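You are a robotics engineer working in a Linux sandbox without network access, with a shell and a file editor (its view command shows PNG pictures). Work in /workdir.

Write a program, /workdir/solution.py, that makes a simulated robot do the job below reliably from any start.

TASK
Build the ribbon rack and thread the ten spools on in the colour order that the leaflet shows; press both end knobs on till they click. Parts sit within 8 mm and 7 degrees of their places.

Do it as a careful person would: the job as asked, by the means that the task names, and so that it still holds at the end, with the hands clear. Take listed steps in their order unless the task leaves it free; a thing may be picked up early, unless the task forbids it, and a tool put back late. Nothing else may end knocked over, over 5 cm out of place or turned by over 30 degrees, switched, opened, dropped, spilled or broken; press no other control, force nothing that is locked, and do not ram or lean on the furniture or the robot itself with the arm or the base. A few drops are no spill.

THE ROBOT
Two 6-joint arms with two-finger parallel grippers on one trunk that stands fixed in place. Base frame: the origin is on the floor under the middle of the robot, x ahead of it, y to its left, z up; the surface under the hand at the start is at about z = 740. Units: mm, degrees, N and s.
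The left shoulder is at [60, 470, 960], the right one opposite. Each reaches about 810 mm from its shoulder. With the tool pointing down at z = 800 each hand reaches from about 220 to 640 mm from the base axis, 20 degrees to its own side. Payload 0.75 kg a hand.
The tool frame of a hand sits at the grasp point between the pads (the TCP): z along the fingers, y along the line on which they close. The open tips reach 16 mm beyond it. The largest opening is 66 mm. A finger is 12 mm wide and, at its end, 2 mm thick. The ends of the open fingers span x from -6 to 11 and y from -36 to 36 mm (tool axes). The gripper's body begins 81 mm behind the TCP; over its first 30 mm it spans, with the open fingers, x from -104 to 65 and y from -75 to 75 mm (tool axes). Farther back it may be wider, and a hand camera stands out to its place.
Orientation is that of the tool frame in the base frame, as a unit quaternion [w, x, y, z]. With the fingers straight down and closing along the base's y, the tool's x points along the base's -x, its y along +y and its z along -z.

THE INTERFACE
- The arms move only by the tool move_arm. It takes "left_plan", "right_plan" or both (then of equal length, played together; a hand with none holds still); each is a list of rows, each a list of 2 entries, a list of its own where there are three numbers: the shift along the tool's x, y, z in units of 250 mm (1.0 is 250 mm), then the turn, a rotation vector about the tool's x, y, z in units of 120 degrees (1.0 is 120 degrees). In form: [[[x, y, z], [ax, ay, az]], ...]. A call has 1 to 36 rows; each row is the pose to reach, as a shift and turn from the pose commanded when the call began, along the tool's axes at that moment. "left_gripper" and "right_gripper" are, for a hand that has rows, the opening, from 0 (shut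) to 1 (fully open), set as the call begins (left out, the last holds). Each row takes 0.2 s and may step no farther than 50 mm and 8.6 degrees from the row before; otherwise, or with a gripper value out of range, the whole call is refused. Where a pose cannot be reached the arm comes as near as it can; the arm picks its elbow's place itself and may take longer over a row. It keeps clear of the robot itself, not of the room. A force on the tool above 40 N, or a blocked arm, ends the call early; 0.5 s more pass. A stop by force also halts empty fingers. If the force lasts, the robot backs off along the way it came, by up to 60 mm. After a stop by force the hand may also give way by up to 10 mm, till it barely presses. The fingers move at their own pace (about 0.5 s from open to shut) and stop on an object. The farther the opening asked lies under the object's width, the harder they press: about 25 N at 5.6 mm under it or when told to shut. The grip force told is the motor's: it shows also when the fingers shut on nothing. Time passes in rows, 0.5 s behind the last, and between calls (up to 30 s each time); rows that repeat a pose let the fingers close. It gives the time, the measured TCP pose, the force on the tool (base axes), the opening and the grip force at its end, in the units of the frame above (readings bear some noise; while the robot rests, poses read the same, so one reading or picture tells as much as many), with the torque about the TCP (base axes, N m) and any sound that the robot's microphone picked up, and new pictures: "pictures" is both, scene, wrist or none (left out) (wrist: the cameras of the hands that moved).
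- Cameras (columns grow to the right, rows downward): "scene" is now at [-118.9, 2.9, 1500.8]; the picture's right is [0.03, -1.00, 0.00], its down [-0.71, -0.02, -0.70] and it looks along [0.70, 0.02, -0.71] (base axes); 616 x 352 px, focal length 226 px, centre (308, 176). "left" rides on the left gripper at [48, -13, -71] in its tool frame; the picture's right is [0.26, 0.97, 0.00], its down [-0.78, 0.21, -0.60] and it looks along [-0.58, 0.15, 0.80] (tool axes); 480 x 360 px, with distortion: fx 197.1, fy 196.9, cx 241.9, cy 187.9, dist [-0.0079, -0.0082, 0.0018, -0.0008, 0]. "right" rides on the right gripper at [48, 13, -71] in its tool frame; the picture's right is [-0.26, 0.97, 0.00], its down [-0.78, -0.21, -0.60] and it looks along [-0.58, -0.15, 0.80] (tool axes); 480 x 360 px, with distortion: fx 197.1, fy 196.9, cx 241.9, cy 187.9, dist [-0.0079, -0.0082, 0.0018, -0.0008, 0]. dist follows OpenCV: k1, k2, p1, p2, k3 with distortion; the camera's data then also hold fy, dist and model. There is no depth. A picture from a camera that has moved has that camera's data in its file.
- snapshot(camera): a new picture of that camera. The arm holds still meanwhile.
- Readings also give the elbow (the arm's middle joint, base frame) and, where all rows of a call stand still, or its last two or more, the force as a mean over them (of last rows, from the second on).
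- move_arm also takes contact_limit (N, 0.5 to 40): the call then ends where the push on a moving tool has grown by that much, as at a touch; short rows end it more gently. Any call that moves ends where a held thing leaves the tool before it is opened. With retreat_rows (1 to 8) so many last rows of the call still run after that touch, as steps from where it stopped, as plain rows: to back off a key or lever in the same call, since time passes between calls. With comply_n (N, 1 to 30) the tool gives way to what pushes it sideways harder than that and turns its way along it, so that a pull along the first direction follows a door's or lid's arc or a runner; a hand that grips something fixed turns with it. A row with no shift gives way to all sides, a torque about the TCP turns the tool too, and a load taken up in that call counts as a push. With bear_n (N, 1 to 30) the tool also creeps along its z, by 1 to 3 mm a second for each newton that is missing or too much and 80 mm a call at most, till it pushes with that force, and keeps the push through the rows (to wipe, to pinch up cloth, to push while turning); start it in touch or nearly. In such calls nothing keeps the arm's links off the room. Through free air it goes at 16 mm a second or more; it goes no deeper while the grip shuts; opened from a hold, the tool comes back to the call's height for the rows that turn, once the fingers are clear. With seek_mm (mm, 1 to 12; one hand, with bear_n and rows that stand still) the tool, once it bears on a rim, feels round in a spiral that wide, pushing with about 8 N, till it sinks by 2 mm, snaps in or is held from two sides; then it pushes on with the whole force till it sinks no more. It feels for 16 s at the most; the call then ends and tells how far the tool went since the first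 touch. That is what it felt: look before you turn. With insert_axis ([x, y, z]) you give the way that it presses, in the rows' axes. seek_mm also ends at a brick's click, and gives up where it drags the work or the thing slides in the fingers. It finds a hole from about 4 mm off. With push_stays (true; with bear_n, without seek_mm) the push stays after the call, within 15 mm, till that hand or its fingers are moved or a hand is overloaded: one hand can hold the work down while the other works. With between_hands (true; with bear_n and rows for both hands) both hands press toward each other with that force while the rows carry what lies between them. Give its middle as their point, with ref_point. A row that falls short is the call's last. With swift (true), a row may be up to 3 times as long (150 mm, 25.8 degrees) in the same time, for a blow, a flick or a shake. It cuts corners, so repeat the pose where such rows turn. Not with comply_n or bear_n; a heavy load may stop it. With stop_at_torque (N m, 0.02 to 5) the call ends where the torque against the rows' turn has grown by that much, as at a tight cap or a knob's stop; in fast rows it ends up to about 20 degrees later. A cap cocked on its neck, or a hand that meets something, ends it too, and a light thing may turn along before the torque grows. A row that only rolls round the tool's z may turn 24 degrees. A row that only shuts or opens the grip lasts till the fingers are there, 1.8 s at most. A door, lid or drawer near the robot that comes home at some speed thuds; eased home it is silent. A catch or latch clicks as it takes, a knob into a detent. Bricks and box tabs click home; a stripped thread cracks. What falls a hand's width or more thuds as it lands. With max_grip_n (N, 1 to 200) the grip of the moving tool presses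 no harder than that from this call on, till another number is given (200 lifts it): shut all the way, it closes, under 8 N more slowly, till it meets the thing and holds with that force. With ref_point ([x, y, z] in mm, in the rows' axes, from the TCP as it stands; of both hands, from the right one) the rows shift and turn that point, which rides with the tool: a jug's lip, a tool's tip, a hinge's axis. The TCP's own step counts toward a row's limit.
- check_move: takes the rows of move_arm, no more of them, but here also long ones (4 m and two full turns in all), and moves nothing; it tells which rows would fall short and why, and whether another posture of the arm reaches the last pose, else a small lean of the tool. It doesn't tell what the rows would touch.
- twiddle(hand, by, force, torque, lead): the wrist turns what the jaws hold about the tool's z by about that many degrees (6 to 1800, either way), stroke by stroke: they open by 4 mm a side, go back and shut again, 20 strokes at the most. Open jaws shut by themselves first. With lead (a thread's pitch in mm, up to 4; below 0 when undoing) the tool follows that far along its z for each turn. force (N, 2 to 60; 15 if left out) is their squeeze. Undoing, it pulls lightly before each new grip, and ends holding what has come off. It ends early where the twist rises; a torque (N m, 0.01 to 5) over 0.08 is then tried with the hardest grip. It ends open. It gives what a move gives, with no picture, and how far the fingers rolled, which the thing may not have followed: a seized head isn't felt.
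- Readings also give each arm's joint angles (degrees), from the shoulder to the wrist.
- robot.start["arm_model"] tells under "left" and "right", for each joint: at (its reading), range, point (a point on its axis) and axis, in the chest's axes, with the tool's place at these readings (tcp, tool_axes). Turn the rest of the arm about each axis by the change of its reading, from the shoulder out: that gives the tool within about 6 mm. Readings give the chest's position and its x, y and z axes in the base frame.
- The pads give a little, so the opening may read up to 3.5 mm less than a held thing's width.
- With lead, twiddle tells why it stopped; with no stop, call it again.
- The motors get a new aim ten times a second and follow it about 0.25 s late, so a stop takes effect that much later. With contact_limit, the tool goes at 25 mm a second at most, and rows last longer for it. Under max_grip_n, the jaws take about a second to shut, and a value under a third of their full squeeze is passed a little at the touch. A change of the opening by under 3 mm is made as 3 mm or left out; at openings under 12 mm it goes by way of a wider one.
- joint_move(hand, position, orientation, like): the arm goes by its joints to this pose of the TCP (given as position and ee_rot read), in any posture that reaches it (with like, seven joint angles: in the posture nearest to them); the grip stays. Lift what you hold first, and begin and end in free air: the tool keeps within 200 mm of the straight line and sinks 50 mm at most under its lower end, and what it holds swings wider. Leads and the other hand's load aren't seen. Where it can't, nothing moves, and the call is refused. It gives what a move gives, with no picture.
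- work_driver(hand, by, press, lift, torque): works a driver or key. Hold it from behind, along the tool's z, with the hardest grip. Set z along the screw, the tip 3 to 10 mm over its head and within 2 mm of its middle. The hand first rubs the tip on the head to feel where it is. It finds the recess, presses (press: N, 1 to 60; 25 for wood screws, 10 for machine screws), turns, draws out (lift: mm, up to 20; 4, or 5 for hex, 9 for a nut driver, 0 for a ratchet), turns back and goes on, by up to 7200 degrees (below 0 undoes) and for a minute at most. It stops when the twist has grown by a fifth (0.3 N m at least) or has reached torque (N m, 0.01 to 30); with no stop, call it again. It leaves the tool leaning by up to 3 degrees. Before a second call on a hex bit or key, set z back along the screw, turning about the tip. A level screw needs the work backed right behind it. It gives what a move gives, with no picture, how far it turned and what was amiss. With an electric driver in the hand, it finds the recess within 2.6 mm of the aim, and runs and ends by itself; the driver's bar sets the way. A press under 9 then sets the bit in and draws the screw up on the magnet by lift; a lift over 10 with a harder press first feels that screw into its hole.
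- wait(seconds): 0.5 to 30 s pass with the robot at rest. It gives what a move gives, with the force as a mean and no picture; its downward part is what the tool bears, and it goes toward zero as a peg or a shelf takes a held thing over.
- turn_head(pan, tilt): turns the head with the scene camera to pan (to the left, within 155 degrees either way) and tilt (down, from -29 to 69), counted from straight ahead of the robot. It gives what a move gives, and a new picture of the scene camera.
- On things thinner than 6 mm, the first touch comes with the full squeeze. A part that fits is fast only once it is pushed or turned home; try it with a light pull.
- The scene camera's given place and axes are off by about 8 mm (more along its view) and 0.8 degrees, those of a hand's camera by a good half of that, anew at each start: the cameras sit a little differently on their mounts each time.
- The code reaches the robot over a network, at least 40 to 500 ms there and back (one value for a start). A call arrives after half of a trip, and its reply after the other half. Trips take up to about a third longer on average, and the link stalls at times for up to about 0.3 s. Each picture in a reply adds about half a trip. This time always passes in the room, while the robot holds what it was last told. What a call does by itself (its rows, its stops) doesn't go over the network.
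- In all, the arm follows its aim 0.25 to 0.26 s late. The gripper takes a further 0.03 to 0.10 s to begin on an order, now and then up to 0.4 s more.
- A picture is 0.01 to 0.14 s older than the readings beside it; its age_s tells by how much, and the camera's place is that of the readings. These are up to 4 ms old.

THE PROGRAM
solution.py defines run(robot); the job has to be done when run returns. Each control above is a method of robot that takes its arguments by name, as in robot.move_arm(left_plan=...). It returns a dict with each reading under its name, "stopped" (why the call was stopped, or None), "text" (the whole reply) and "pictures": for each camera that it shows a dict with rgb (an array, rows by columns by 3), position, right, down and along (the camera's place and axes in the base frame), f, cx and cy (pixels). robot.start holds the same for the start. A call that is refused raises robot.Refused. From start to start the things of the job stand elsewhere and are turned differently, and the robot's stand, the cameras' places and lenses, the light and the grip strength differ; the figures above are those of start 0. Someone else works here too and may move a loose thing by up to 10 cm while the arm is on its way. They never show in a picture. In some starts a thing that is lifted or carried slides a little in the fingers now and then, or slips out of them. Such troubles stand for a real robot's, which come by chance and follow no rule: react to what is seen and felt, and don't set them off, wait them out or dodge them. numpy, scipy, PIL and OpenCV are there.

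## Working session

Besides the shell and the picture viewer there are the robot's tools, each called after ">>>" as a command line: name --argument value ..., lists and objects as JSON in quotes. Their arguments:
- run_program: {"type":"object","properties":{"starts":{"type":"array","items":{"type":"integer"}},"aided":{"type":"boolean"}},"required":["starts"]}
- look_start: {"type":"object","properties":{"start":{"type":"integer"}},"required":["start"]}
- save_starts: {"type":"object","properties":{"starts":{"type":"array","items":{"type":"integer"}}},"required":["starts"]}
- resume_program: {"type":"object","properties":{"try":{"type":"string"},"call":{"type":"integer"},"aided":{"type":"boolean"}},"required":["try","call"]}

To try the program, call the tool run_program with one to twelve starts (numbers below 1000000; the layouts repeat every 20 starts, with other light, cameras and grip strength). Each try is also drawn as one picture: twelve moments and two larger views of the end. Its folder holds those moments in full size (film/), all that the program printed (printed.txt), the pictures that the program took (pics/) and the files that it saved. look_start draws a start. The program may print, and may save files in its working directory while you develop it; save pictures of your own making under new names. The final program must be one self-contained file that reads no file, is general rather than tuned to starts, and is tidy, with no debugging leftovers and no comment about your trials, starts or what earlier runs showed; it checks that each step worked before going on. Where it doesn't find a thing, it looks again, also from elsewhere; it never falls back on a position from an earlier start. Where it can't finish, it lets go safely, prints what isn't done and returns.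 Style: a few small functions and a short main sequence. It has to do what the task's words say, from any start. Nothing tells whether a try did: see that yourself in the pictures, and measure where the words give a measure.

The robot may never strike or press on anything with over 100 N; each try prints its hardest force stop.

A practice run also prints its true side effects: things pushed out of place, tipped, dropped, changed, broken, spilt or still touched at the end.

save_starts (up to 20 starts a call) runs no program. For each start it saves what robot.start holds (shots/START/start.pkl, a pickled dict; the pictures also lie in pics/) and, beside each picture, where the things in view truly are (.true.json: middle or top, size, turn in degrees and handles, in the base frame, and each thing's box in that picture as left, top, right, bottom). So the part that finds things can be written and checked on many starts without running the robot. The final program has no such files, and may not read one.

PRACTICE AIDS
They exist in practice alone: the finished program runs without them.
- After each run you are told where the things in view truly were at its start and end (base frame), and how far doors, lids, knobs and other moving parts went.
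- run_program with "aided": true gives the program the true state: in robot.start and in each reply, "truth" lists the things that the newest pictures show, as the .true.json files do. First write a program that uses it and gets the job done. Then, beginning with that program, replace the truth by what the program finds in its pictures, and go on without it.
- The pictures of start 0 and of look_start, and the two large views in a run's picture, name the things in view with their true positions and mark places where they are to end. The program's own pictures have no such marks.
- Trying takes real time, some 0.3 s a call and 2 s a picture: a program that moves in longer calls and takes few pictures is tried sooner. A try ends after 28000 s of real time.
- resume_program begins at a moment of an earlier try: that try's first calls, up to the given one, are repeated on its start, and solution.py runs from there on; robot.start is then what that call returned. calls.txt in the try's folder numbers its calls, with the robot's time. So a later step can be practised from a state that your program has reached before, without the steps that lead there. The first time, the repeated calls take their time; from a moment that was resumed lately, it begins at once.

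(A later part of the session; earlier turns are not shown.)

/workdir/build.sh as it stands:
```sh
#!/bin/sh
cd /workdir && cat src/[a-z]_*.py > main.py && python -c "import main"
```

>>> run_program --starts '[5011]'

```text
start 5011: the program ran to its end; ended at 143 s after 242 calls; force stops 0; side effects: none; picture: runs/053_start5011/film.png
truly, at the start (base frame, mm): white upright middle [501.0, 308.0, 797.0], turned -77.0 degrees; headed rod middle [342.0, 154.0, 767.0], turned 0.0 degrees; blue ribbon spool middle [471.0, -55.0, 772.0], turned 0.0 degrees; purple ribbon spool middle [388.0, -111.0, 772.0], turned 0.0 degrees; pink ribbon spool middle [554.0, -55.0, 772.0], turned 0.0 degrees; grey ribbon spool middle [388.0, 1.0, 772.0], turned 0.0 degrees; black ribbon spool middle [305.0, -55.0, 772.0], turned 0.0 degrees; headed rod middle [286.0, 154.0, 767.0], turned 0.0 degrees; red ribbon spool middle [554.0, -111.0, 772.0], turned 0.0 degrees; orange ribbon spool middle [305.0, 1.0, 772.0], turned 0.0 degrees; yellow ribbon spool middle [471.0, -111.0, 772.0], turned 0.0 degrees; green ribbon spool middle [305.0, -111.0, 772.0], turned 0.0 degrees; teal ribbon spool middle [388.0, -55.0, 772.0], turned 0.0 degrees; white tie bar middle [392.0, 364.0, 765.0], turned -2.0 degrees; brown end knob middle [325.0, 380.0, 761.0], turned 0.0 degrees; brown end knob middle [325.0, 317.0, 761.0], turned 0.0 degrees
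truly, at the end (base frame, mm): white upright middle [501.0, 308.0, 797.0], turned -77.0 degrees; headed rod middle [342.0, 154.0, 767.0], turned 0.0 degrees; blue ribbon spool middle [471.0, -55.0, 772.0], turned 0.0 degrees; purple ribbon spool middle [388.0, -111.0, 772.0], turned 0.0 degrees; pink ribbon spool middle [554.0, -55.0, 772.0], turned 0.0 degrees; grey ribbon spool middle [388.0, 1.0, 772.0], turned 0.0 degrees; black ribbon spool middle [305.0, -55.0, 772.0], turned 0.0 degrees; headed rod middle [286.0, 154.0, 767.0], turned 0.0 degrees; red ribbon spool middle [554.0, -111.0, 772.0], turned 0.0 degrees; orange ribbon spool middle [305.0, 1.0, 772.0], turned 0.0 degrees; yellow ribbon spool middle [471.0, -111.0, 772.0], turned 0.0 degrees; green ribbon spool middle [305.0, -111.0, 772.0], turned 0.0 degrees; teal ribbon spool middle [388.0, -55.0, 772.0], turned 0.0 degrees; white tie bar middle [392.0, 364.0, 765.0], turned -2.0 degrees; brown end knob middle [325.0, 380.0, 761.0], turned 0.0 degrees; brown end knob middle [325.0, 317.0, 761.0], turned 0.0 degrees
60.0, 470.0, 0.0], [60.0, 470.0, 0.0], [108.8, 430.7, 299.4], [263.6, 306.2, 276.0], [340.9, 244.0, 264.4], [339.4, 245.3, 159.6]], 'axis': [[0.0, 0.0, -1.0], [0.6268, 0.7792, 0.0], [0.0, 0.0, 0.0], [0.6268, 0.7792, 0.0], [-0.7738, 0.6226, 0.1167], [0.6269, 0.7791, 0.0006], [0.0149, -0.0128, 0.9998]], 'slides': [False, False, False, False, False, False, False], 'tcp': [338.0, 246.5, 64.7], 'tool_axes': [[-0.9999, 0.0019, 0.0141], [0.0021, 0.9999, 0.0128], [-0.0141, 0.0128, -0.9998]]}
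view [-66.  17. 129.  45.  63.  11.]
view [ -8.   9. 127. -22.  55.  69.]
view [-41.  17. 114.  18.  63. 129.]
view [-63.  24. 104.  35.  78. 145.]
view [ -3.  33. 102. -22.  82.  94.]
[-63.   6. 103.  39.  57. 111.] left hand would fall short: row 23, 24 (row 23: joint 6 at its end (1 is at the shoulder); short by 5.0 mm and 60.0 degrees; another posture of the arm reaches the last pose)
[-85.  10. 146. 132.  77. -96.] every row is in reach
[ -8.  28. 106.  26.  92.  83.] every row is in reach
[ 10.  -7. 123. -35.  77. -18.] every row is in reach
[-72.  31.  94. 109.  19.  85.] left hand would fall short: row 19, 20, 21, 22, 23, 24 (row 19: the arm is stretched; short by 29.0 mm and 238.0 degrees; another posture of the arm reaches the last pose)
[-90.  35.  72.  57. 101.  45.] every row is in reach
[  89.   35.  116. -133.   59.   47.] right hand would fall short: row 23, 24 (row 23: the arm would meet the robot's body; short by 12.0 mm and 2.0 degrees; no clear posture reaches the last pose from here; it does with the tool turned by [-23.0, 16.0, -11.0] degrees about the base axes)
[ 91.  33. 134. -48. 108. 128.] every row is in reach
[ 63.  -4. 139. 148.  20. 143.] right hand would fall short: row 20, 21, 22, 23, 24 (row 20: joint 4 at its end (1 is at the shoulder); short by 2.0 mm and 26.0 degrees; another posture of the arm reaches the last pose)
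[ 72.  35. 139. -87.  62. 149.] right hand would fall short: row 23, 24 (row 23: the arm would meet the robot's body; short by 12.0 mm and 3.0 degrees; no clear posture reaches the last pose from here; it does with the tool turned by [-5.0, 7.0, -12.0] degrees about the base axes)
[-31.  43. 146.  60.  69. 153.] right hand would fall short: row 19, 20, 21, 22, 23, 24 (row 19: the arm would meet the robot's body; short by 3.0 mm and 116.0 degrees; no clear posture reaches the last pose from here; it does with the tool turned by [-10.0, 8.0, 27.0] degrees about the base axes)
[ -8.  15. 127.  44.  64. -88.] every row is in reach
```

```bash
cd /workdir; ls; ./build.sh; cp main.py solution.py; wc -l src/*.py main.py; cmp main.py main_050.py && echo same
```

```text
__pycache__
armdata.pkl
ba.pkl
base0.py
base1017.pkl
build.sh
ck371_1017.pkl
crop.py
dev.py
dev_knob.py
dev_rods.py
dev_sq.py
devtools.py
e1.py
e2.py
e3.py
e4.py
e5.py
e6.py
e7.py
e8.py
ed.py
fingers.pkl
fsets.pkl
full.py
m1.txt
m2.txt
main.py
main_050.py
mock.py
mode.txt
p1.py
p2.py
p3.py
p4.py
p5.py
picplay.py
pics
playback.py
plot.py
pnp0.py
poses0.pkl
replay.py
res.py
rods.py
rp.py
runs
shots
show.sh
solution.py
src
src_036
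src_045
src_047
src_048b
src_050
start0
t1.py
t10.py
t11.py
t12.py
t13.py
t14.py
t15.py
t16.py
t17.py
t18.py
t19.py
t2.py
t2.txt
t20.py
t21.py
t22.py
t23.py
t3.py
t30.py
t31.py
t32.py
t33.py
t34.py
t35.py
t36.py
t37.py
t38.py
t39.py
t4.py
t40.py
t41.py
t42.py
t43.py
t44.py
t45.py
t5.py
t50.py
t51.py
t52.py
t53.py
t6.py
t60.py
t61.py
t62.py
t63.py
t64.py
t65.py
t66.py
t7.py
t70.py
t71.py
t72.py
t73.py
t74.py
t75.py
t76.py
t77.py
t78.py
t79.py
t8.py
t80.py
t9.py
tile.py
tints.py
view
vis0.py
   314 src/a_shapes.py
   113 src/b_belief.py
   355 src/c_vision.py
   254 src/d_arm.py
   122 src/e_parts.py
   269 src/f_bench.py
   239 src/g_handling.py
   385 src/h_fitting.py
   111 src/z_main.py
  2162 main.py
  4324 total
same
```

```bash
cd /workdir; cat src/f_bench.py
```

```text
# ---------------------------------------------------------------- the bench

FLAT = spread((1, 1, .02), (.02, .02, .4))  # the doubt about a thing that may have slid a little
SLIP = spread((4, .15, 4), (.3, 4, .3))  # the same about a thing that slid between the fingers
HOVER = 70
PARKED = np.array([0, -15, 105, 0, 85, 0.])
OVERVIEW = [(-100, -270, 0), (60, -250, 0), (-130, -60, 0), (-100, 150, 0), (60, 120, 0)]


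def back(mm):
    return pose(-mm * Z)


def best(cost):
    if not np.isfinite(cost).any():
        raise Failure("no hand reaches there")
    return np.unravel_index(cost.argmin(), cost.shape) if cost.ndim > 1 else cost.argmin()


class Bench:
    """The robot, the kit and what is known about them."""

    def __init__(self, robot):
        self.robot, self.belief, self.pictures, self.pushed, self.done = robot, Belief(), [], False, set()
        self.head = self.belief.add(Camera("head camera", None), spread(0, 0))
        self.arms = [Arm(robot, side, self.belief) for side in SIDES]
        self.left, self.right = self.arms
        self.left.other, self.right.other = self.right, self.left
        self.kit = Part("kit", None, pose((0, 0, TABLE_HEIGHT + MAT_THICKNESS)), kit_shapes() + base_shapes())
        self.belief.add(self.kit, spread(0, 0)).shapes = kit_shapes()
        self.base = Part("base", self.kit, np.eye(4), base_shapes())
        self.room = Frame("room", self.kit, shapes=room_shapes())
        self.rails = Frame("rails", self.kit, shapes=self.kit.shapes[1:])
        self.upright, self.tie = make_upright(self.kit), make_tie(self.kit)
        self.rods = [Rod(self.kit, side, self.upright) for side in HOLES]
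        self.parts = [self.base, self.upright, self.tie]
        self.parts += [part for rod in self.rods for part in (rod, rod.knob, *rod.spools)]
        for part in self.parts:
            self.belief.add(part, spread(1, (1, .01, 1)))
        for rod in self.rods:
            self.belief.add(rod.hole, spread((.15, 0, .2), (.4, 0, .6)))
        self.belief.loosen(self.base, FLAT, keep=0)
        self.upright.shapes = self.tie.shapes = ()

    def at(self, *place):
        """A point of the kit's frame in the world."""
        return (self.kit.pose @ (*place, 1))[:3]

    # Seeing

    def jumps(self, camera):
        """The parts that may have moved at a stroke: each with how far and along which axes, the share of its
        edge samples under which that is to be suspected, and how many more a jump has to bring."""
        held = [(arm.held, SLIP, arm.tool.pose, .72, 4) for arm in self.arms
                if arm.held and not (arm.held in self.rods and camera is arm.camera)]
        return held + [(self.base, 4 * FLAT, self.base.pose @ pose(-60 * Y), .72 if self.pushed else .35, 15)]

    def observe(self, shot, camera):
        """Updates the belief from a picture. Where a part fits it badly, a jump of that part is tried."""
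        picture, parts = Picture(shot, camera), [part for part in self.parts if part.shapes]
        fit = Fit(self.belief, picture).run(self.kit, parts)
        if fit.searched:
            fits = [fit] + [Fit(self.belief, picture).run(self.kit, parts) for _ in range(3)]
            fit = max(fits, key=lambda fit: fit.tally(self.kit)[1])
        for part, doubt, axes, suspect, gain in self.jumps(camera):
            due, found = fit.tally(part)
            if due >= 3 * gain and found < suspect * due:
                before = self.belief.cov.copy()
                self.belief.loosen(part, doubt, axes=axes)
                trial = Fit(self.belief, picture).run(self.kit, parts)
                now_due, now_found = trial.tally(part)
                if now_found > max(found + gain, max(found / due + .15, .55) * now_due):
                    fit = trial
                else:
                    self.belief.cov = before
        fit.apply()
        self.pushed &= self.base not in fit.present
        if self.kit in fit.present:
            camera.casts, from_kit = picture.casts, inv(self.kit.pose)
            picture.camera = Camera(camera.name, self.kit, from_kit @ picture.pose)
            picture.hands = [Frame("hand", self.kit, from_kit @ arm.tool.pose, arm.tool.shapes) for arm in self.arms]
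            self.pictures = self.pictures[-4:] + [picture]
        return fit

    def look(self, arm):
        if not arm.shot:
            arm.send([arm.command], look=True)
        shot, arm.shot = arm.shot, None
        if arm.held and arm.held not in self.rods:
            self.belief.loosen(arm.held, SLIP / 12, axes=arm.tool.pose)
        return self.observe(shot, arm.camera)

    def find_kit(self):
        """Finds the mat with its base in a picture of the head's camera."""
        shot = self.robot.turn_head(pan=0, tilt=55)["pictures"]["scene"]
        self.belief.put(self.head, camera_pose(shot), spread((7, 7, 12), .8))
        evidence = Evidence(Picture(shot, self.head), self.kit, [arm.tool for arm in self.arms])
        grid = combinations(range(350, 750, 20), range(-200, 500, 20), [self.kit.pose[2, 3]])
        poses = np.concatenate([pose(grid, yaw * Z) for yaw in (-12, 0, 12)])
        self.belief.put(self.kit, poses[evidence.colour(poses)[0].argmax()], spread((10, 10, 2), (.2, .2, 5)))
        return self.observe(shot, self.head)

    def view(self, arm, target, distance, unlike, room=20, subject=None):
        """Takes a picture of a point from about this far, along a line unlike some others, which it adds to them."""
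        sight = unit(arm.camera.local[:3, :3] @ (0, -.25, 1))
        turns = combinations(range(0, 360, 20), range(-60, 51, 10), range(-40, 41, 20), (1, 1.35, 1.8))
        poses = turned(Z, turns[:, 0]) @ turned(Y, 180 + turns[:, 1]) @ turned(X, turns[:, 2])
        poses = pose(target) @ poses @ pose(-arm.camera.local[:3, 3] - distance * turns[:, 3:] * sight)
        lines, angles = poses[:, :3, :3] @ sight, arm.angles_for(poses)
        cost = (angle(lines, -Z) / 45) ** 2 + 2 * np.log(turns[:, 3]) + norm(angles - arm.angles, axis=1) / 250
        cost += sum(2 * np.exp(-(angle(lines, line) / 30) ** 2) for line in unlike)
        cost += 2 * (render(self.obstacles(arm, [subject]), target, -lines)[0] < distance)
        few = np.argsort(cost + strain(angles))[:500]
        k = few[best(cost[few] + self.cost(arm, poses[few], OPEN, margin=room))]
        unlike.append(lines[k])
        self.travel(arm, angles[k], opening=None if arm.held else OPEN, look=True)
        return self.look(arm)

    def nearer(self, point):
        """The arm that is better placed to look at a point."""
        return min(self.arms, key=lambda arm: norm(arm.origin[:3, 3] - point) + 150 * bool(arm.held))

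    def scan(self, spots):
        """Takes pictures of some points from well above whatever may stand there."""
        lines = []
        for spot in spots:
            arm = self.nearer(spot)
            self.park(arm.other)
            self.view(arm, spot, 300, lines, room=90)

    def sees(self, part, arm):
        """Whether a part shows where it is believed to be, in one of two close views."""
        lines = []
        return any(part in self.view(arm, part.middle(), 170, lines, subject=part).present for _ in range(2))

    def locate(self, part, middle, radius):
        """The likeliest pose of a part that lies near a point, and what the latest pictures say for it."""
        others = [body for body in [self.kit] + self.parts if body.shapes and not body.rides_on(part)]
        evidences = [Evidence(picture, part, others + picture.hands) for picture in self.pictures]
        places = middle + RANDOM.uniform(-radius, radius, (4000 + 100 * radius, 3))
        kit = placed(inv(self.kit.pose), places)
        places[:, 2] = self.at(0, 0, 0)[2] - MAT_THICKNESS * ~within(kit, MAT)
        places[:, 2] += BASE_TOP * (self.base in others) * within(placed(inv(self.base.pose), places), BASE)
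        found = []
        for rest in part.rests:
            lift = -placed(pose(turn=rest), part.corners)[:, 2].min()
            turns = np.outer(RANDOM.uniform(0, 360, len(places)), Z)
            T = sift(evidences, pose(places + lift * Z, turns) @ pose(turn=rest))
            found += [polish(evidences, pose(T[:3, 3], turn * Z) @ pose(-T[:3, 3]) @ T) for turn in range(0, 360, 90)]
        T = max(found, key=lambda item: item[1])[0]
        return T, merit(evidences, T[None])[0]

    def lose(self, part):
        """Notes that a part is no longer where it was."""
        part.shapes, self.pictures = (), []

    def examine(self, part, T):
        """Takes a closer look at a part that seems to lie at T, to tell how it lies. Tells whether it is there."""
        part.shapes = part.model
        self.belief.put(part, T, spread(3, 3))
        arm, lines = self.nearer(part.middle()), [-Z]
        self.park(arm.other)
        if len(part.rests) > 1:
            for _ in range(3):
                self.view(arm, part.middle(), 180, lines, 30, part)
            self.belief.put(part, self.locate(part, part.pose[:3, 3], 15)[0], spread(2, 3))
        return self.sees(part, arm)

    def find(self, part):
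        """Looks for a lost part around where it was, then all over the mat.
        A part of the rack that is found nowhere else is taken to be in the rack after all."""
        parent, local, middle = part.parent, part.local, np.r_[part.middle()[:2], self.at(0, 0, 10)[2]]
        self.belief.attach(part, self.kit)
        everywhere = [self.at(*spot) for spot in OVERVIEW]
        for spots, radius in (([] if self.pictures else [middle] * 2, 170), ([middle] * 3, 170), (everywhere, 450)):
            self.scan(spots)
            T, score = self.locate(part, middle, radius) if self.pictures else (None, 0)
            if score > .2 and self.examine(part, T):
                self.done.discard(part.name)
                return
            part.shapes = ()
        part.parent, part.shapes = parent, () if parent is self.kit else part.model
        self.belief.put(part, parent.pose @ local, spread((.3, 3, .3), .3))
        raise Failure(f"the {part.name} is nowhere to be seen")

    def confirm(self, part):
        """Makes sure of where a part is. Tells whether that took no further move."""
        arm = next((arm for arm in self.arms if arm.shot), self.nearer(part.middle()))
        if part in self.look(arm).present:
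            return True
        if part.parent is self.kit:
            self.belief.loosen(part, 4 * FLAT, axes=pose(part.middle()))
        else:
            self.belief.loosen(part, spread(12 * Y, 0))
        if part in self.look(arm).present:
            return True
        if not self.sees(part, arm):
            self.lose(part)
            raise Failure(f"the {part.name} is not where it should be")
        return False

    def touched(self):
        """Allows for the rack having been pushed a little."""
        self.pushed = True
        self.belief.loosen(self.base, FLAT, axes=self.base.pose @ pose(-60 * Y))
        self.belief.loosen(self.kit, FLAT / 4)
        if self.upright.parent is self.base:
            self.belief.loosen(self.upright, spread(0, .3 * X))
        if self.tie.parent is self.upright:
            self.belief.loosen(self.tie, spread((.3, 1.5, .5), (1, .3, 1.5)))

    # Moving

    def obstacles(self, arm, ignore=()):
        bodies = [body for body in self.belief.bodies() if body not in (arm.tool, arm.held, *ignore)]
        return [self.room] + bodies + [arm.other.forearm()] * (arm.other.tool in bodies)

    def cost(self, arm, poses, opening=None, ignore=(), margin=0):
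        """How bad each tool pose is for the joints and for the hand's room; infinite where it can't be."""
        cost = strain(arm.angles_for(poses))
        good = np.isfinite(cost)
        points = hand_points(round(arm.opening if opening is None else opening))
        cost[good] += crowding(clearance(self.obstacles(arm, ignore), poses[good], points, 25 + margin) - margin)
        return cost

    def travel(self, arm, goal, **options):
        """Moves to a posture by the joints, over whatever is in the way."""
        points = hand_points(round(max(arm.opening, options.get("opening") or 0)))
        if arm.held:
            points = np.vstack([points, placed(arm.held.local, arm.held.skin[0])])
        start, up = arm.angles, np.array([0, -1, 0, 0, 0, 0])
        routes = [[start + first * up, goal + last * up, goal]
                  for first, last in itertools.product((0, 6, 14, 28), repeat=2)]
        routes += [[np.r_[end[0], PARKED[1:3], end[3:]] for end in (start, goal)] + [goal + 10 * up, goal]]
        costs = []
        for route in routes:
            path = arm.glide(route, 20)
            room = clearance(self.obstacles(arm), arm.pose_at(path), points)
            wanted, needed = (np.minimum(room[0] + rate * norm((path - start) * LEVERS, axis=1),
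                                         room[-1] + rate * norm((path - goal) * LEVERS, axis=1)) for rate in (.3, .07))
            costs.append(len(path) + 8 * np.maximum(np.minimum(wanted, 20) - room, 0).max()
                         + 1e4 * (room < np.minimum(needed - 1, 4)).any())
            if costs[-1] == len(path) and len(costs) == 1:
                break
        if min(costs) > 1e4:
            raise Failure("no free way")
        if not arm.follow(arm.glide(routes[np.argmin(costs)]), **options):
            raise Failure("the arm was stopped on its way")

    def back_off(self, arm):
        """Takes a hand out of a tight place by the freest of a few straight moves."""
        ways = [back(HOVER), inv(arm.tool.pose) @ pose(HOVER * Z) @ arm.tool.pose]
        paths = [between(arm.tool.pose, arm.tool.pose @ way, 7) for way in ways]
        rooms = [clearance(self.obstacles(arm), path, hand_points(round(arm.opening))).sum()
                 - 100 * np.isinf(strain(arm.angles_for(path))).sum() for path in paths]
        if min(rooms) < 7 * 25:
            arm.follow(arm.angles_for(paths[np.argmax(rooms)]), free=False)

    def park(self, arm):
        if abs(arm.angles - PARKED).max() > 3:
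            self.travel(arm, PARKED)
        arm.synchronise()

    def slide(self, arm, T, pace=15, **options):
        """Moves the tool straight to a pose through free air."""
        if not arm.follow(arm.line(T, pace), **options):
            raise Failure("the arm was stopped on its way")
```

```bash
cd /workdir; cat src/g_handling.py src/z_main.py
```

```text
# ---------------------------------------------------------------- picking and handing over

HANDOVER = 4  # what a handover costs beside a poor posture or a tight fit
SPARE = 16  # how much wider than a part the fingers are before they shut on it
STAGE = (380, 0, 920)  # a place in free air that both hands reach well


def leaning_cost(tools):
    return (angle(tools[..., :3, 2], -Z) / 70) ** 4


def askew(stances):
    """The cost of each stance of a part for leaning away from the first one."""
    return 150 * (1 - abs(stances[:, :3, 1] @ stances[0, :3, 1]))


def grip_costs(bench, arm, part, goals, spare, ignore):
    """The cost of each grip (columns) in each stance of a part (rows), over some goals.
    A goal is a pose in all its stances. At the last goal the hand also has to come or go."""
    tools = [stances[:, None] @ part.grips for stances in goals]
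    cost = leaning_cost(tools[-1]) + askew(goals[-1])[:, None]
    for T, weight in [(T, 1 / len(tools)) for T in tools] + [(tools[-1] @ back(mm), .3) for mm in (HOVER / 2, HOVER)]:
        cost[cost > 8] = np.inf
        for width in np.unique(part.widths):
            good = np.isfinite(cost) & (part.widths == width)
            cost[good] += weight * bench.cost(arm, T[good], min(width + spare, OPEN), ignore)
    return cost


def placing_costs(bench, arm, part, goals):
    """What each grip costs for bringing a part to some goals."""
    able = goals and arm.side in part.placers
    cost = grip_costs(bench, arm, part, goals, 10, [part, arm.other.tool]).min(0) if able else np.inf
    return part.costs + np.minimum(cost, 3 * HANDOVER)


def second_grips(part, hold, width, costs):
    """The cost of each stance and grip while another hand has the part by `hold`."""
    cost = np.tile(np.where(costs < costs.min() + 3, costs, np.inf), (len(part.symmetries), 1))
    holds = part.symmetries[:, None] @ part.grips
    cost[angle(holds[..., :3, 2], hold[:3, 2]) < 60] = np.inf
    first = [Frame("hand", None, hold, hand_shapes(round(opening))) for opening in (width, width + 10)]
    for mm, own in itertools.product((0, 20), np.unique(part.widths)):
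        good = np.isfinite(cost) & (part.widths == own)
        for opening, hand in ((min(own + SPARE, OPEN), first[0]), (own, first[1])):
            cost[good] += crowding(clearance([hand], holds[good] @ back(mm), hand_points(round(opening))) - 4) / 2
    return cost


def taking_costs(bench, arm, part, spare):
    """The cost of each stance and grip for picking a part up.
    A knob lies so low that the fingers could catch on its rails as they shut."""
    stances = part.pose @ part.symmetries
    cost = grip_costs(bench, arm, part, [pose(40 * Z) @ stances, stances], spare, [arm.other.tool])
    if part in (rod.knob for rod in bench.rods):
        for width in np.unique(part.widths):
            good = np.isfinite(cost) & (part.widths == width)
            room = clearance([bench.rails], (stances[:, None] @ part.grips)[good], hand_points(round(width)), 3)
            cost[good] += np.where(room < 2.5, np.inf, 0)
    return cost


def choose(bench, part, goals, spare):
    """The hand, its pose on the part and the part's width there that best suit picking and placing."""
    placing = {arm: placing_costs(bench, arm, part, goals) for arm in bench.arms}
    options = []
    for arm in bench.arms:
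        take = taking_costs(bench, arm, part, spare)
        holds = part.symmetries[take.argmin(0)] @ part.grips
        options += zip(take.min(0) + placing[arm], take.min(0) + part.costs, itertools.repeat(arm), holds, part.widths)
    totals, takes = np.transpose([option[:2] for option in options])
    for k in np.argsort(takes)[:16]:
        arm, hold, width = options[k][2:]
        if takes[k] + HANDOVER + placing[arm.other].min() < totals.min():
            totals[k] = min(totals[k], takes[k] + HANDOVER + second_grips(part, hold, width, placing[arm.other]).min())
    return options[best(totals)][2:]


def inspect(bench, arm, part, hover):
    """Takes the open hand to a pose near a part, and makes sure of the part from there."""
    bench.travel(arm, arm.angles_for(part.pose @ hover), opening=OPEN, look=True)
    if not bench.confirm(part):
        bench.travel(arm, arm.angles_for(part.pose @ hover))


def shut_on(bench, arm, part, hold, width, spare=SPARE):
    """Shuts the fingers on a part, coming from the place above its grip."""
    bench.slide(arm, part.pose @ hold @ back(22), opening=width + spare, look=True)
    bench.look(arm)
    bench.slide(arm, part.pose @ hold @ back(4), 10)
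    arm.settle(2)
    bench.slide(arm, part.pose @ hold, 5)
    arm.settle(1.3)
    arm.send([arm.command] * 3, opening=0)
    if not arm.holds(width):
        arm.send([arm.command] * 3, opening=width + spare)
        bench.belief.loosen(part, spread(3, 5))
        part.costs = part.costs + RANDOM.uniform(0, 1, len(part.costs))  # so that other grips get their turn
        raise Failure(f"the fingers missed the {part.name}")
    arm.width = width


def grasp(bench, arm, part, hold, *widths):
    shut_on(bench, arm, part, hold, *widths)
    bench.belief.attach(part, arm.tool)
    part.local = pose(-(part.local @ hold)[1, 3] * Y) @ part.local  # the fingers centre it
    bench.belief.loosen(part, spread((.7, 1, .7), (.8, .7, .8)), axes=arm.tool.pose)
    arm.held = part


def let_go(bench, arm, hover=HOVER):
    """Opens the fingers and draws the hand back."""
    arm.held = None
    arm.send([arm.command] * 2, opening=arm.width + 14)
    bench.slide(arm, arm.tool.pose @ back(hover), look=True)


def witness(bench, arm):
    """Lets the other hand look at the held part from the side, where a slip shows best.
    A rod is held up between the arms for that, since its tilt takes a close view."""
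    if arm.held in bench.rods:
        bench.travel(arm, arm.angles_for(pose(STAGE, -45 * np.sign(arm.origin[1, 3]) * X) @ DOWN))
    bench.belief.loosen(arm.held, SLIP, axes=arm.tool.pose)
    edgewise = (arm.tool.pose @ ROLLS[::2])[:, :3, 0]
    bench.view(arm.other, arm.held.middle(), 190, list(edgewise), 25, arm.held)
    bench.park(arm.other)


def pick(bench, part, goals):
    for arm in bench.arms:
        if arm.held:
            put_down(bench, arm)
    try:
        spare = SPARE
        arm, hold, width = choose(bench, part, goals, spare)
    except Failure:
        spare = SPARE / 2
        arm, hold, width = choose(bench, part, goals, spare)
    bench.park(arm.other)
    inspect(bench, arm, part, hold @ back(HOVER))
    grasp(bench, arm, part, hold, width, spare)
    bench.slide(arm, pose(45 * Z) @ arm.tool.pose, 10, look=True)
    bench.look(arm)
    if part in bench.rods:
        witness(bench, arm)
    return arm


def meeting(bench, giver, holds, costs):
    """The pose of the held part at which the other hand best takes it, and which of some holds it uses."""
    taker, part = giver.other, giver.held
    places = combinations((300, 370, 440), (-60, 0, 60), (900, 950))
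    poses = pose(np.resize(places, (5400, 3)), Rotation.random(5400, random_state=0).as_rotvec(degrees=True))
    tools = {giver: poses @ inv(part.local) + 0 * holds[:, None], taker: poses @ holds[:, None]}
    stations = [(arm, T @ back(mm)) for arm, T in tools.items() for mm in (0, HOVER)]
    cost = costs[:, None] + sum(strain(arm.angles_for(T)) + leaning_cost(T) / 8 for arm, T in stations) / 2
    few = np.unravel_index(np.argsort(cost, axis=None)[:200], cost.shape)
    k = best(cost[few] + sum(bench.cost(arm, T[few], OPEN, [part, arm.other.tool], 10) for arm, T in stations))
    return poses[few[1][k]], few[0][k]


def hand_over(bench, giver, goals):
    """Passes the held part to the other hand, by the grip that is best for bringing it to some goals."""
    taker, part = giver.other, giver.held
    placing = placing_costs(bench, taker, part, goals)
    if goals and placing.min() >= 3 * HANDOVER:  # only the giver can place it, so it has to come back
        first = placing_costs(bench, giver, part, goals)
        placing = part.costs / 3 + [second_grips(part, *grip, first).min() for grip in zip(part.grips, part.widths)]
    cost = second_grips(part, inv(part.local), giver.width, placing)
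    stances, grips = np.unravel_index(np.argsort(cost, axis=None)[:12], cost.shape)
    holds = part.symmetries[stances] @ part.grips[grips]
    T, k = meeting(bench, giver, holds, cost[stances, grips])
    bench.park(taker)
    bench.travel(giver, giver.angles_for(tool_for(giver, T)), look=True)
    bench.look(giver)
    bench.travel(taker, taker.angles_for(part.pose @ holds[k] @ back(HOVER)), opening=OPEN, look=True)
    bench.look(taker)
    grasp(bench, taker, part, holds[k], part.widths[grips[k]])
    let_go(bench, giver)
    bench.belief.loosen(part, SLIP / 3, axes=taker.tool.pose)
    bench.park(giver)
    bench.look(taker)
    return taker


def tool_for(arm, T):
    """Where the tool has to be for its part to be at T."""
    return T @ inv(arm.held.local)


def stance_costs(bench, arm, goals):
    """What it costs to bring the held part to some goals, in each of their stances."""
    if arm.side not in arm.held.placers:
        return np.full(len(goals[0]), np.inf)
    tools = [tool_for(arm, stances) for stances in goals]
    cost = sum(bench.cost(arm, T, arm.width + 7, [arm.other.tool]) for T in tools) / len(tools)
    cost += .3 * bench.cost(arm, tools[-1] @ back(HOVER), arm.width + 10, [arm.other.tool])
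    return cost + leaning_cost(tools[-1]) + askew(goals[-1])


def bring(bench, part, goals):
    """Brings a part to the first of some goals, in a hand that can take it on through the others."""
    arm = next((arm for arm in bench.arms if arm.held is part), None) or pick(bench, part, goals)
    cost = stance_costs(bench, arm, goals)
    for _ in range(2):
        if cost.min() > HANDOVER and cost.min() > HANDOVER + placing_costs(bench, arm.other, part, goals).min():
            arm = hand_over(bench, arm, goals)
            cost = stance_costs(bench, arm, goals)
    bench.park(arm.other)
    bench.travel(arm, arm.angles_for(tool_for(arm, goals[0][best(cost)])), look=True)
    bench.look(arm)
    return arm


def put_down(bench, arm):
    """Lays the held part on a free spot of the mat."""
    part = arm.held
    stances = np.concatenate([pose(turn=rest) @ part.symmetries for rest in part.rests])
    stances = stances[np.argsort(leaning_cost(tool_for(arm, stances)))[:4]]
    corners = placed(stances, part.corners)
    stances = pose(-np.c_[corners.mean(1)[:, :2], corners[..., 2].min(1)]) @ stances
    count = 1000
    drops = RANDOM.choice((3, 8, 14), count)
    spots = np.transpose([RANDOM.uniform(low + 30, high - 30, count) for low, high in MAT] + [drops])
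    poses = bench.kit.pose @ pose(spots, np.outer(RANDOM.uniform(0, 360, count), Z)) @ np.resize(stances, (count, 4, 4))
    tools = tool_for(arm, poses)
    obstacles = bench.obstacles(arm, [bench.kit])[1:] + [bench.rails]
    cost = drops / 3 + leaning_cost(tools) + bench.cost(arm, tools, arm.width + 14)
    cost += 2 * crowding(clearance(obstacles, pose(np.outer(2 - drops, Z)) @ poses, part.skin[0]))
    T = tools[best(cost)]
    bench.travel(arm, arm.angles_for(pose(40 * Z) @ T))
    bench.slide(arm, pose(-2 * Z) @ T, 8)
    bench.belief.attach(part, bench.kit)
    bench.belief.loosen(part, spread(3, 4))
    let_go(bench, arm)
    if len(part.rests) > 1:  # it may have tipped over
        bench.lose(part)


# ---------------------------------------------------------------- the job

TROUBLES = Failure, ArithmeticError, LookupError, ValueError


def survey(bench):
    """Finds the kit and calibrates both arms on it."""
    for arm in bench.arms:
        arm.synchronise()
        arm.follow(arm.glide([PARKED]))
    bench.find_kit()
    for arm, spots in ((bench.right, [(-90, -200), (-20, -270), (-100, -230)]),
                       (bench.left, [(-60, -20), (-90, 130), (30, 140), (-20, 170)])):
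        bench.park(arm.other)
        bench.pictures, lines = [], []
        for spot in spots:
            fit = bench.view(arm, bench.at(*spot, 10), 310, lines, room=90)
        if bench.kit not in fit.present:
            raise Failure("the kit is not to be seen")


def look_over(bench):
    """Looks at the rack from two sides and makes sure of each part that does not show as it should."""
    middle, lines = (bench.base.pose @ (0, -60, 70, 1))[:3], []
    arm = bench.nearer(middle)
    bench.park(arm.other)
    fits = [bench.view(arm, middle, 260, lines, room=50) for _ in range(2)]
    for part in bench.parts:
        seen, missed = (any(part in parts for parts in sets) for sets in zip(*[(f.present, f.absent) for f in fits]))
        if part.rides_on(bench.base) and missed and not seen:
            bench.confirm(part)


def finish(bench):
    for rod in bench.rods:
        push_home(bench, rod)
    look_over(bench)


def recover(bench, afresh):
    """After a failure: notes what has left the fingers, and takes both hands out of the way.
    To start afresh, a held part is laid down."""
    for arm in bench.arms:
        if arm.dropped:
            bench.belief.attach(arm.dropped, bench.kit)
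            bench.lose(arm.dropped)
            arm.dropped = None
        arm.relax()
        bench.back_off(arm)
        if arm.held and afresh:
            put_down(bench, arm)
    bench.touched()


def leaflet(bench):
    """The steps in their order: each one's name, its function and that function's arguments."""
    far, near = bench.rods
    steps = [("kit found", survey), ("upright", fit_upright)] + [(rod.name, fit_rod, rod) for rod in bench.rods]
    for pair in zip(near.spools, far.spools):
        steps += [(spool.name, fit_spool, rod, spool) for rod, spool in zip((near, far), pair)]
    steps += [("tie bar", fit_tie)] + [(rod.knob.name, fit_knob, rod) for rod in bench.rods]
    return steps + [("last check", finish)]


def still_open(bench):
    return [step for step in leaflet(bench) if step[0] not in bench.done]


def attempt(bench, failures):
    """Does the first step that is open, after finding whatever has gone astray."""
    if failures:
        recover(bench, afresh=failures % 2 == 0)
    if "kit found" in bench.done:
        for arm in bench.arms:
            if arm.adrift:
                bench.park(arm)
        for part in bench.parts:
            if not part.shapes:
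                bench.find(part)
        if failures % 2:
            look_over(bench)
    name, step, *arguments = still_open(bench)[0]
    step(bench, *arguments)
    bench.done.add(name)


def clear_hands(bench):
    for _ in range(3):
        try:
            recover(bench, afresh=True)
            for arm in bench.arms:
                bench.park(arm)
            return
        except TROUBLES as trouble:
            print(f"The hands are not clear yet: {trouble}.")


def run(robot):
    bench, in_a_row, in_all = Bench(robot), 0, 0
    while still_open(bench) and in_a_row < 8 and in_all < 30:
        try:
            attempt(bench, in_a_row)
            in_a_row = 0
        except TROUBLES as trouble:
            print(f"Trouble: {trouble}.")
            in_a_row, in_all = in_a_row + 1, in_all + 1
    clear_hands(bench)
    left = ", ".join(step[0] for step in still_open(bench))
    print(f"Not done: {left}." if left else "The rack is built.")
```

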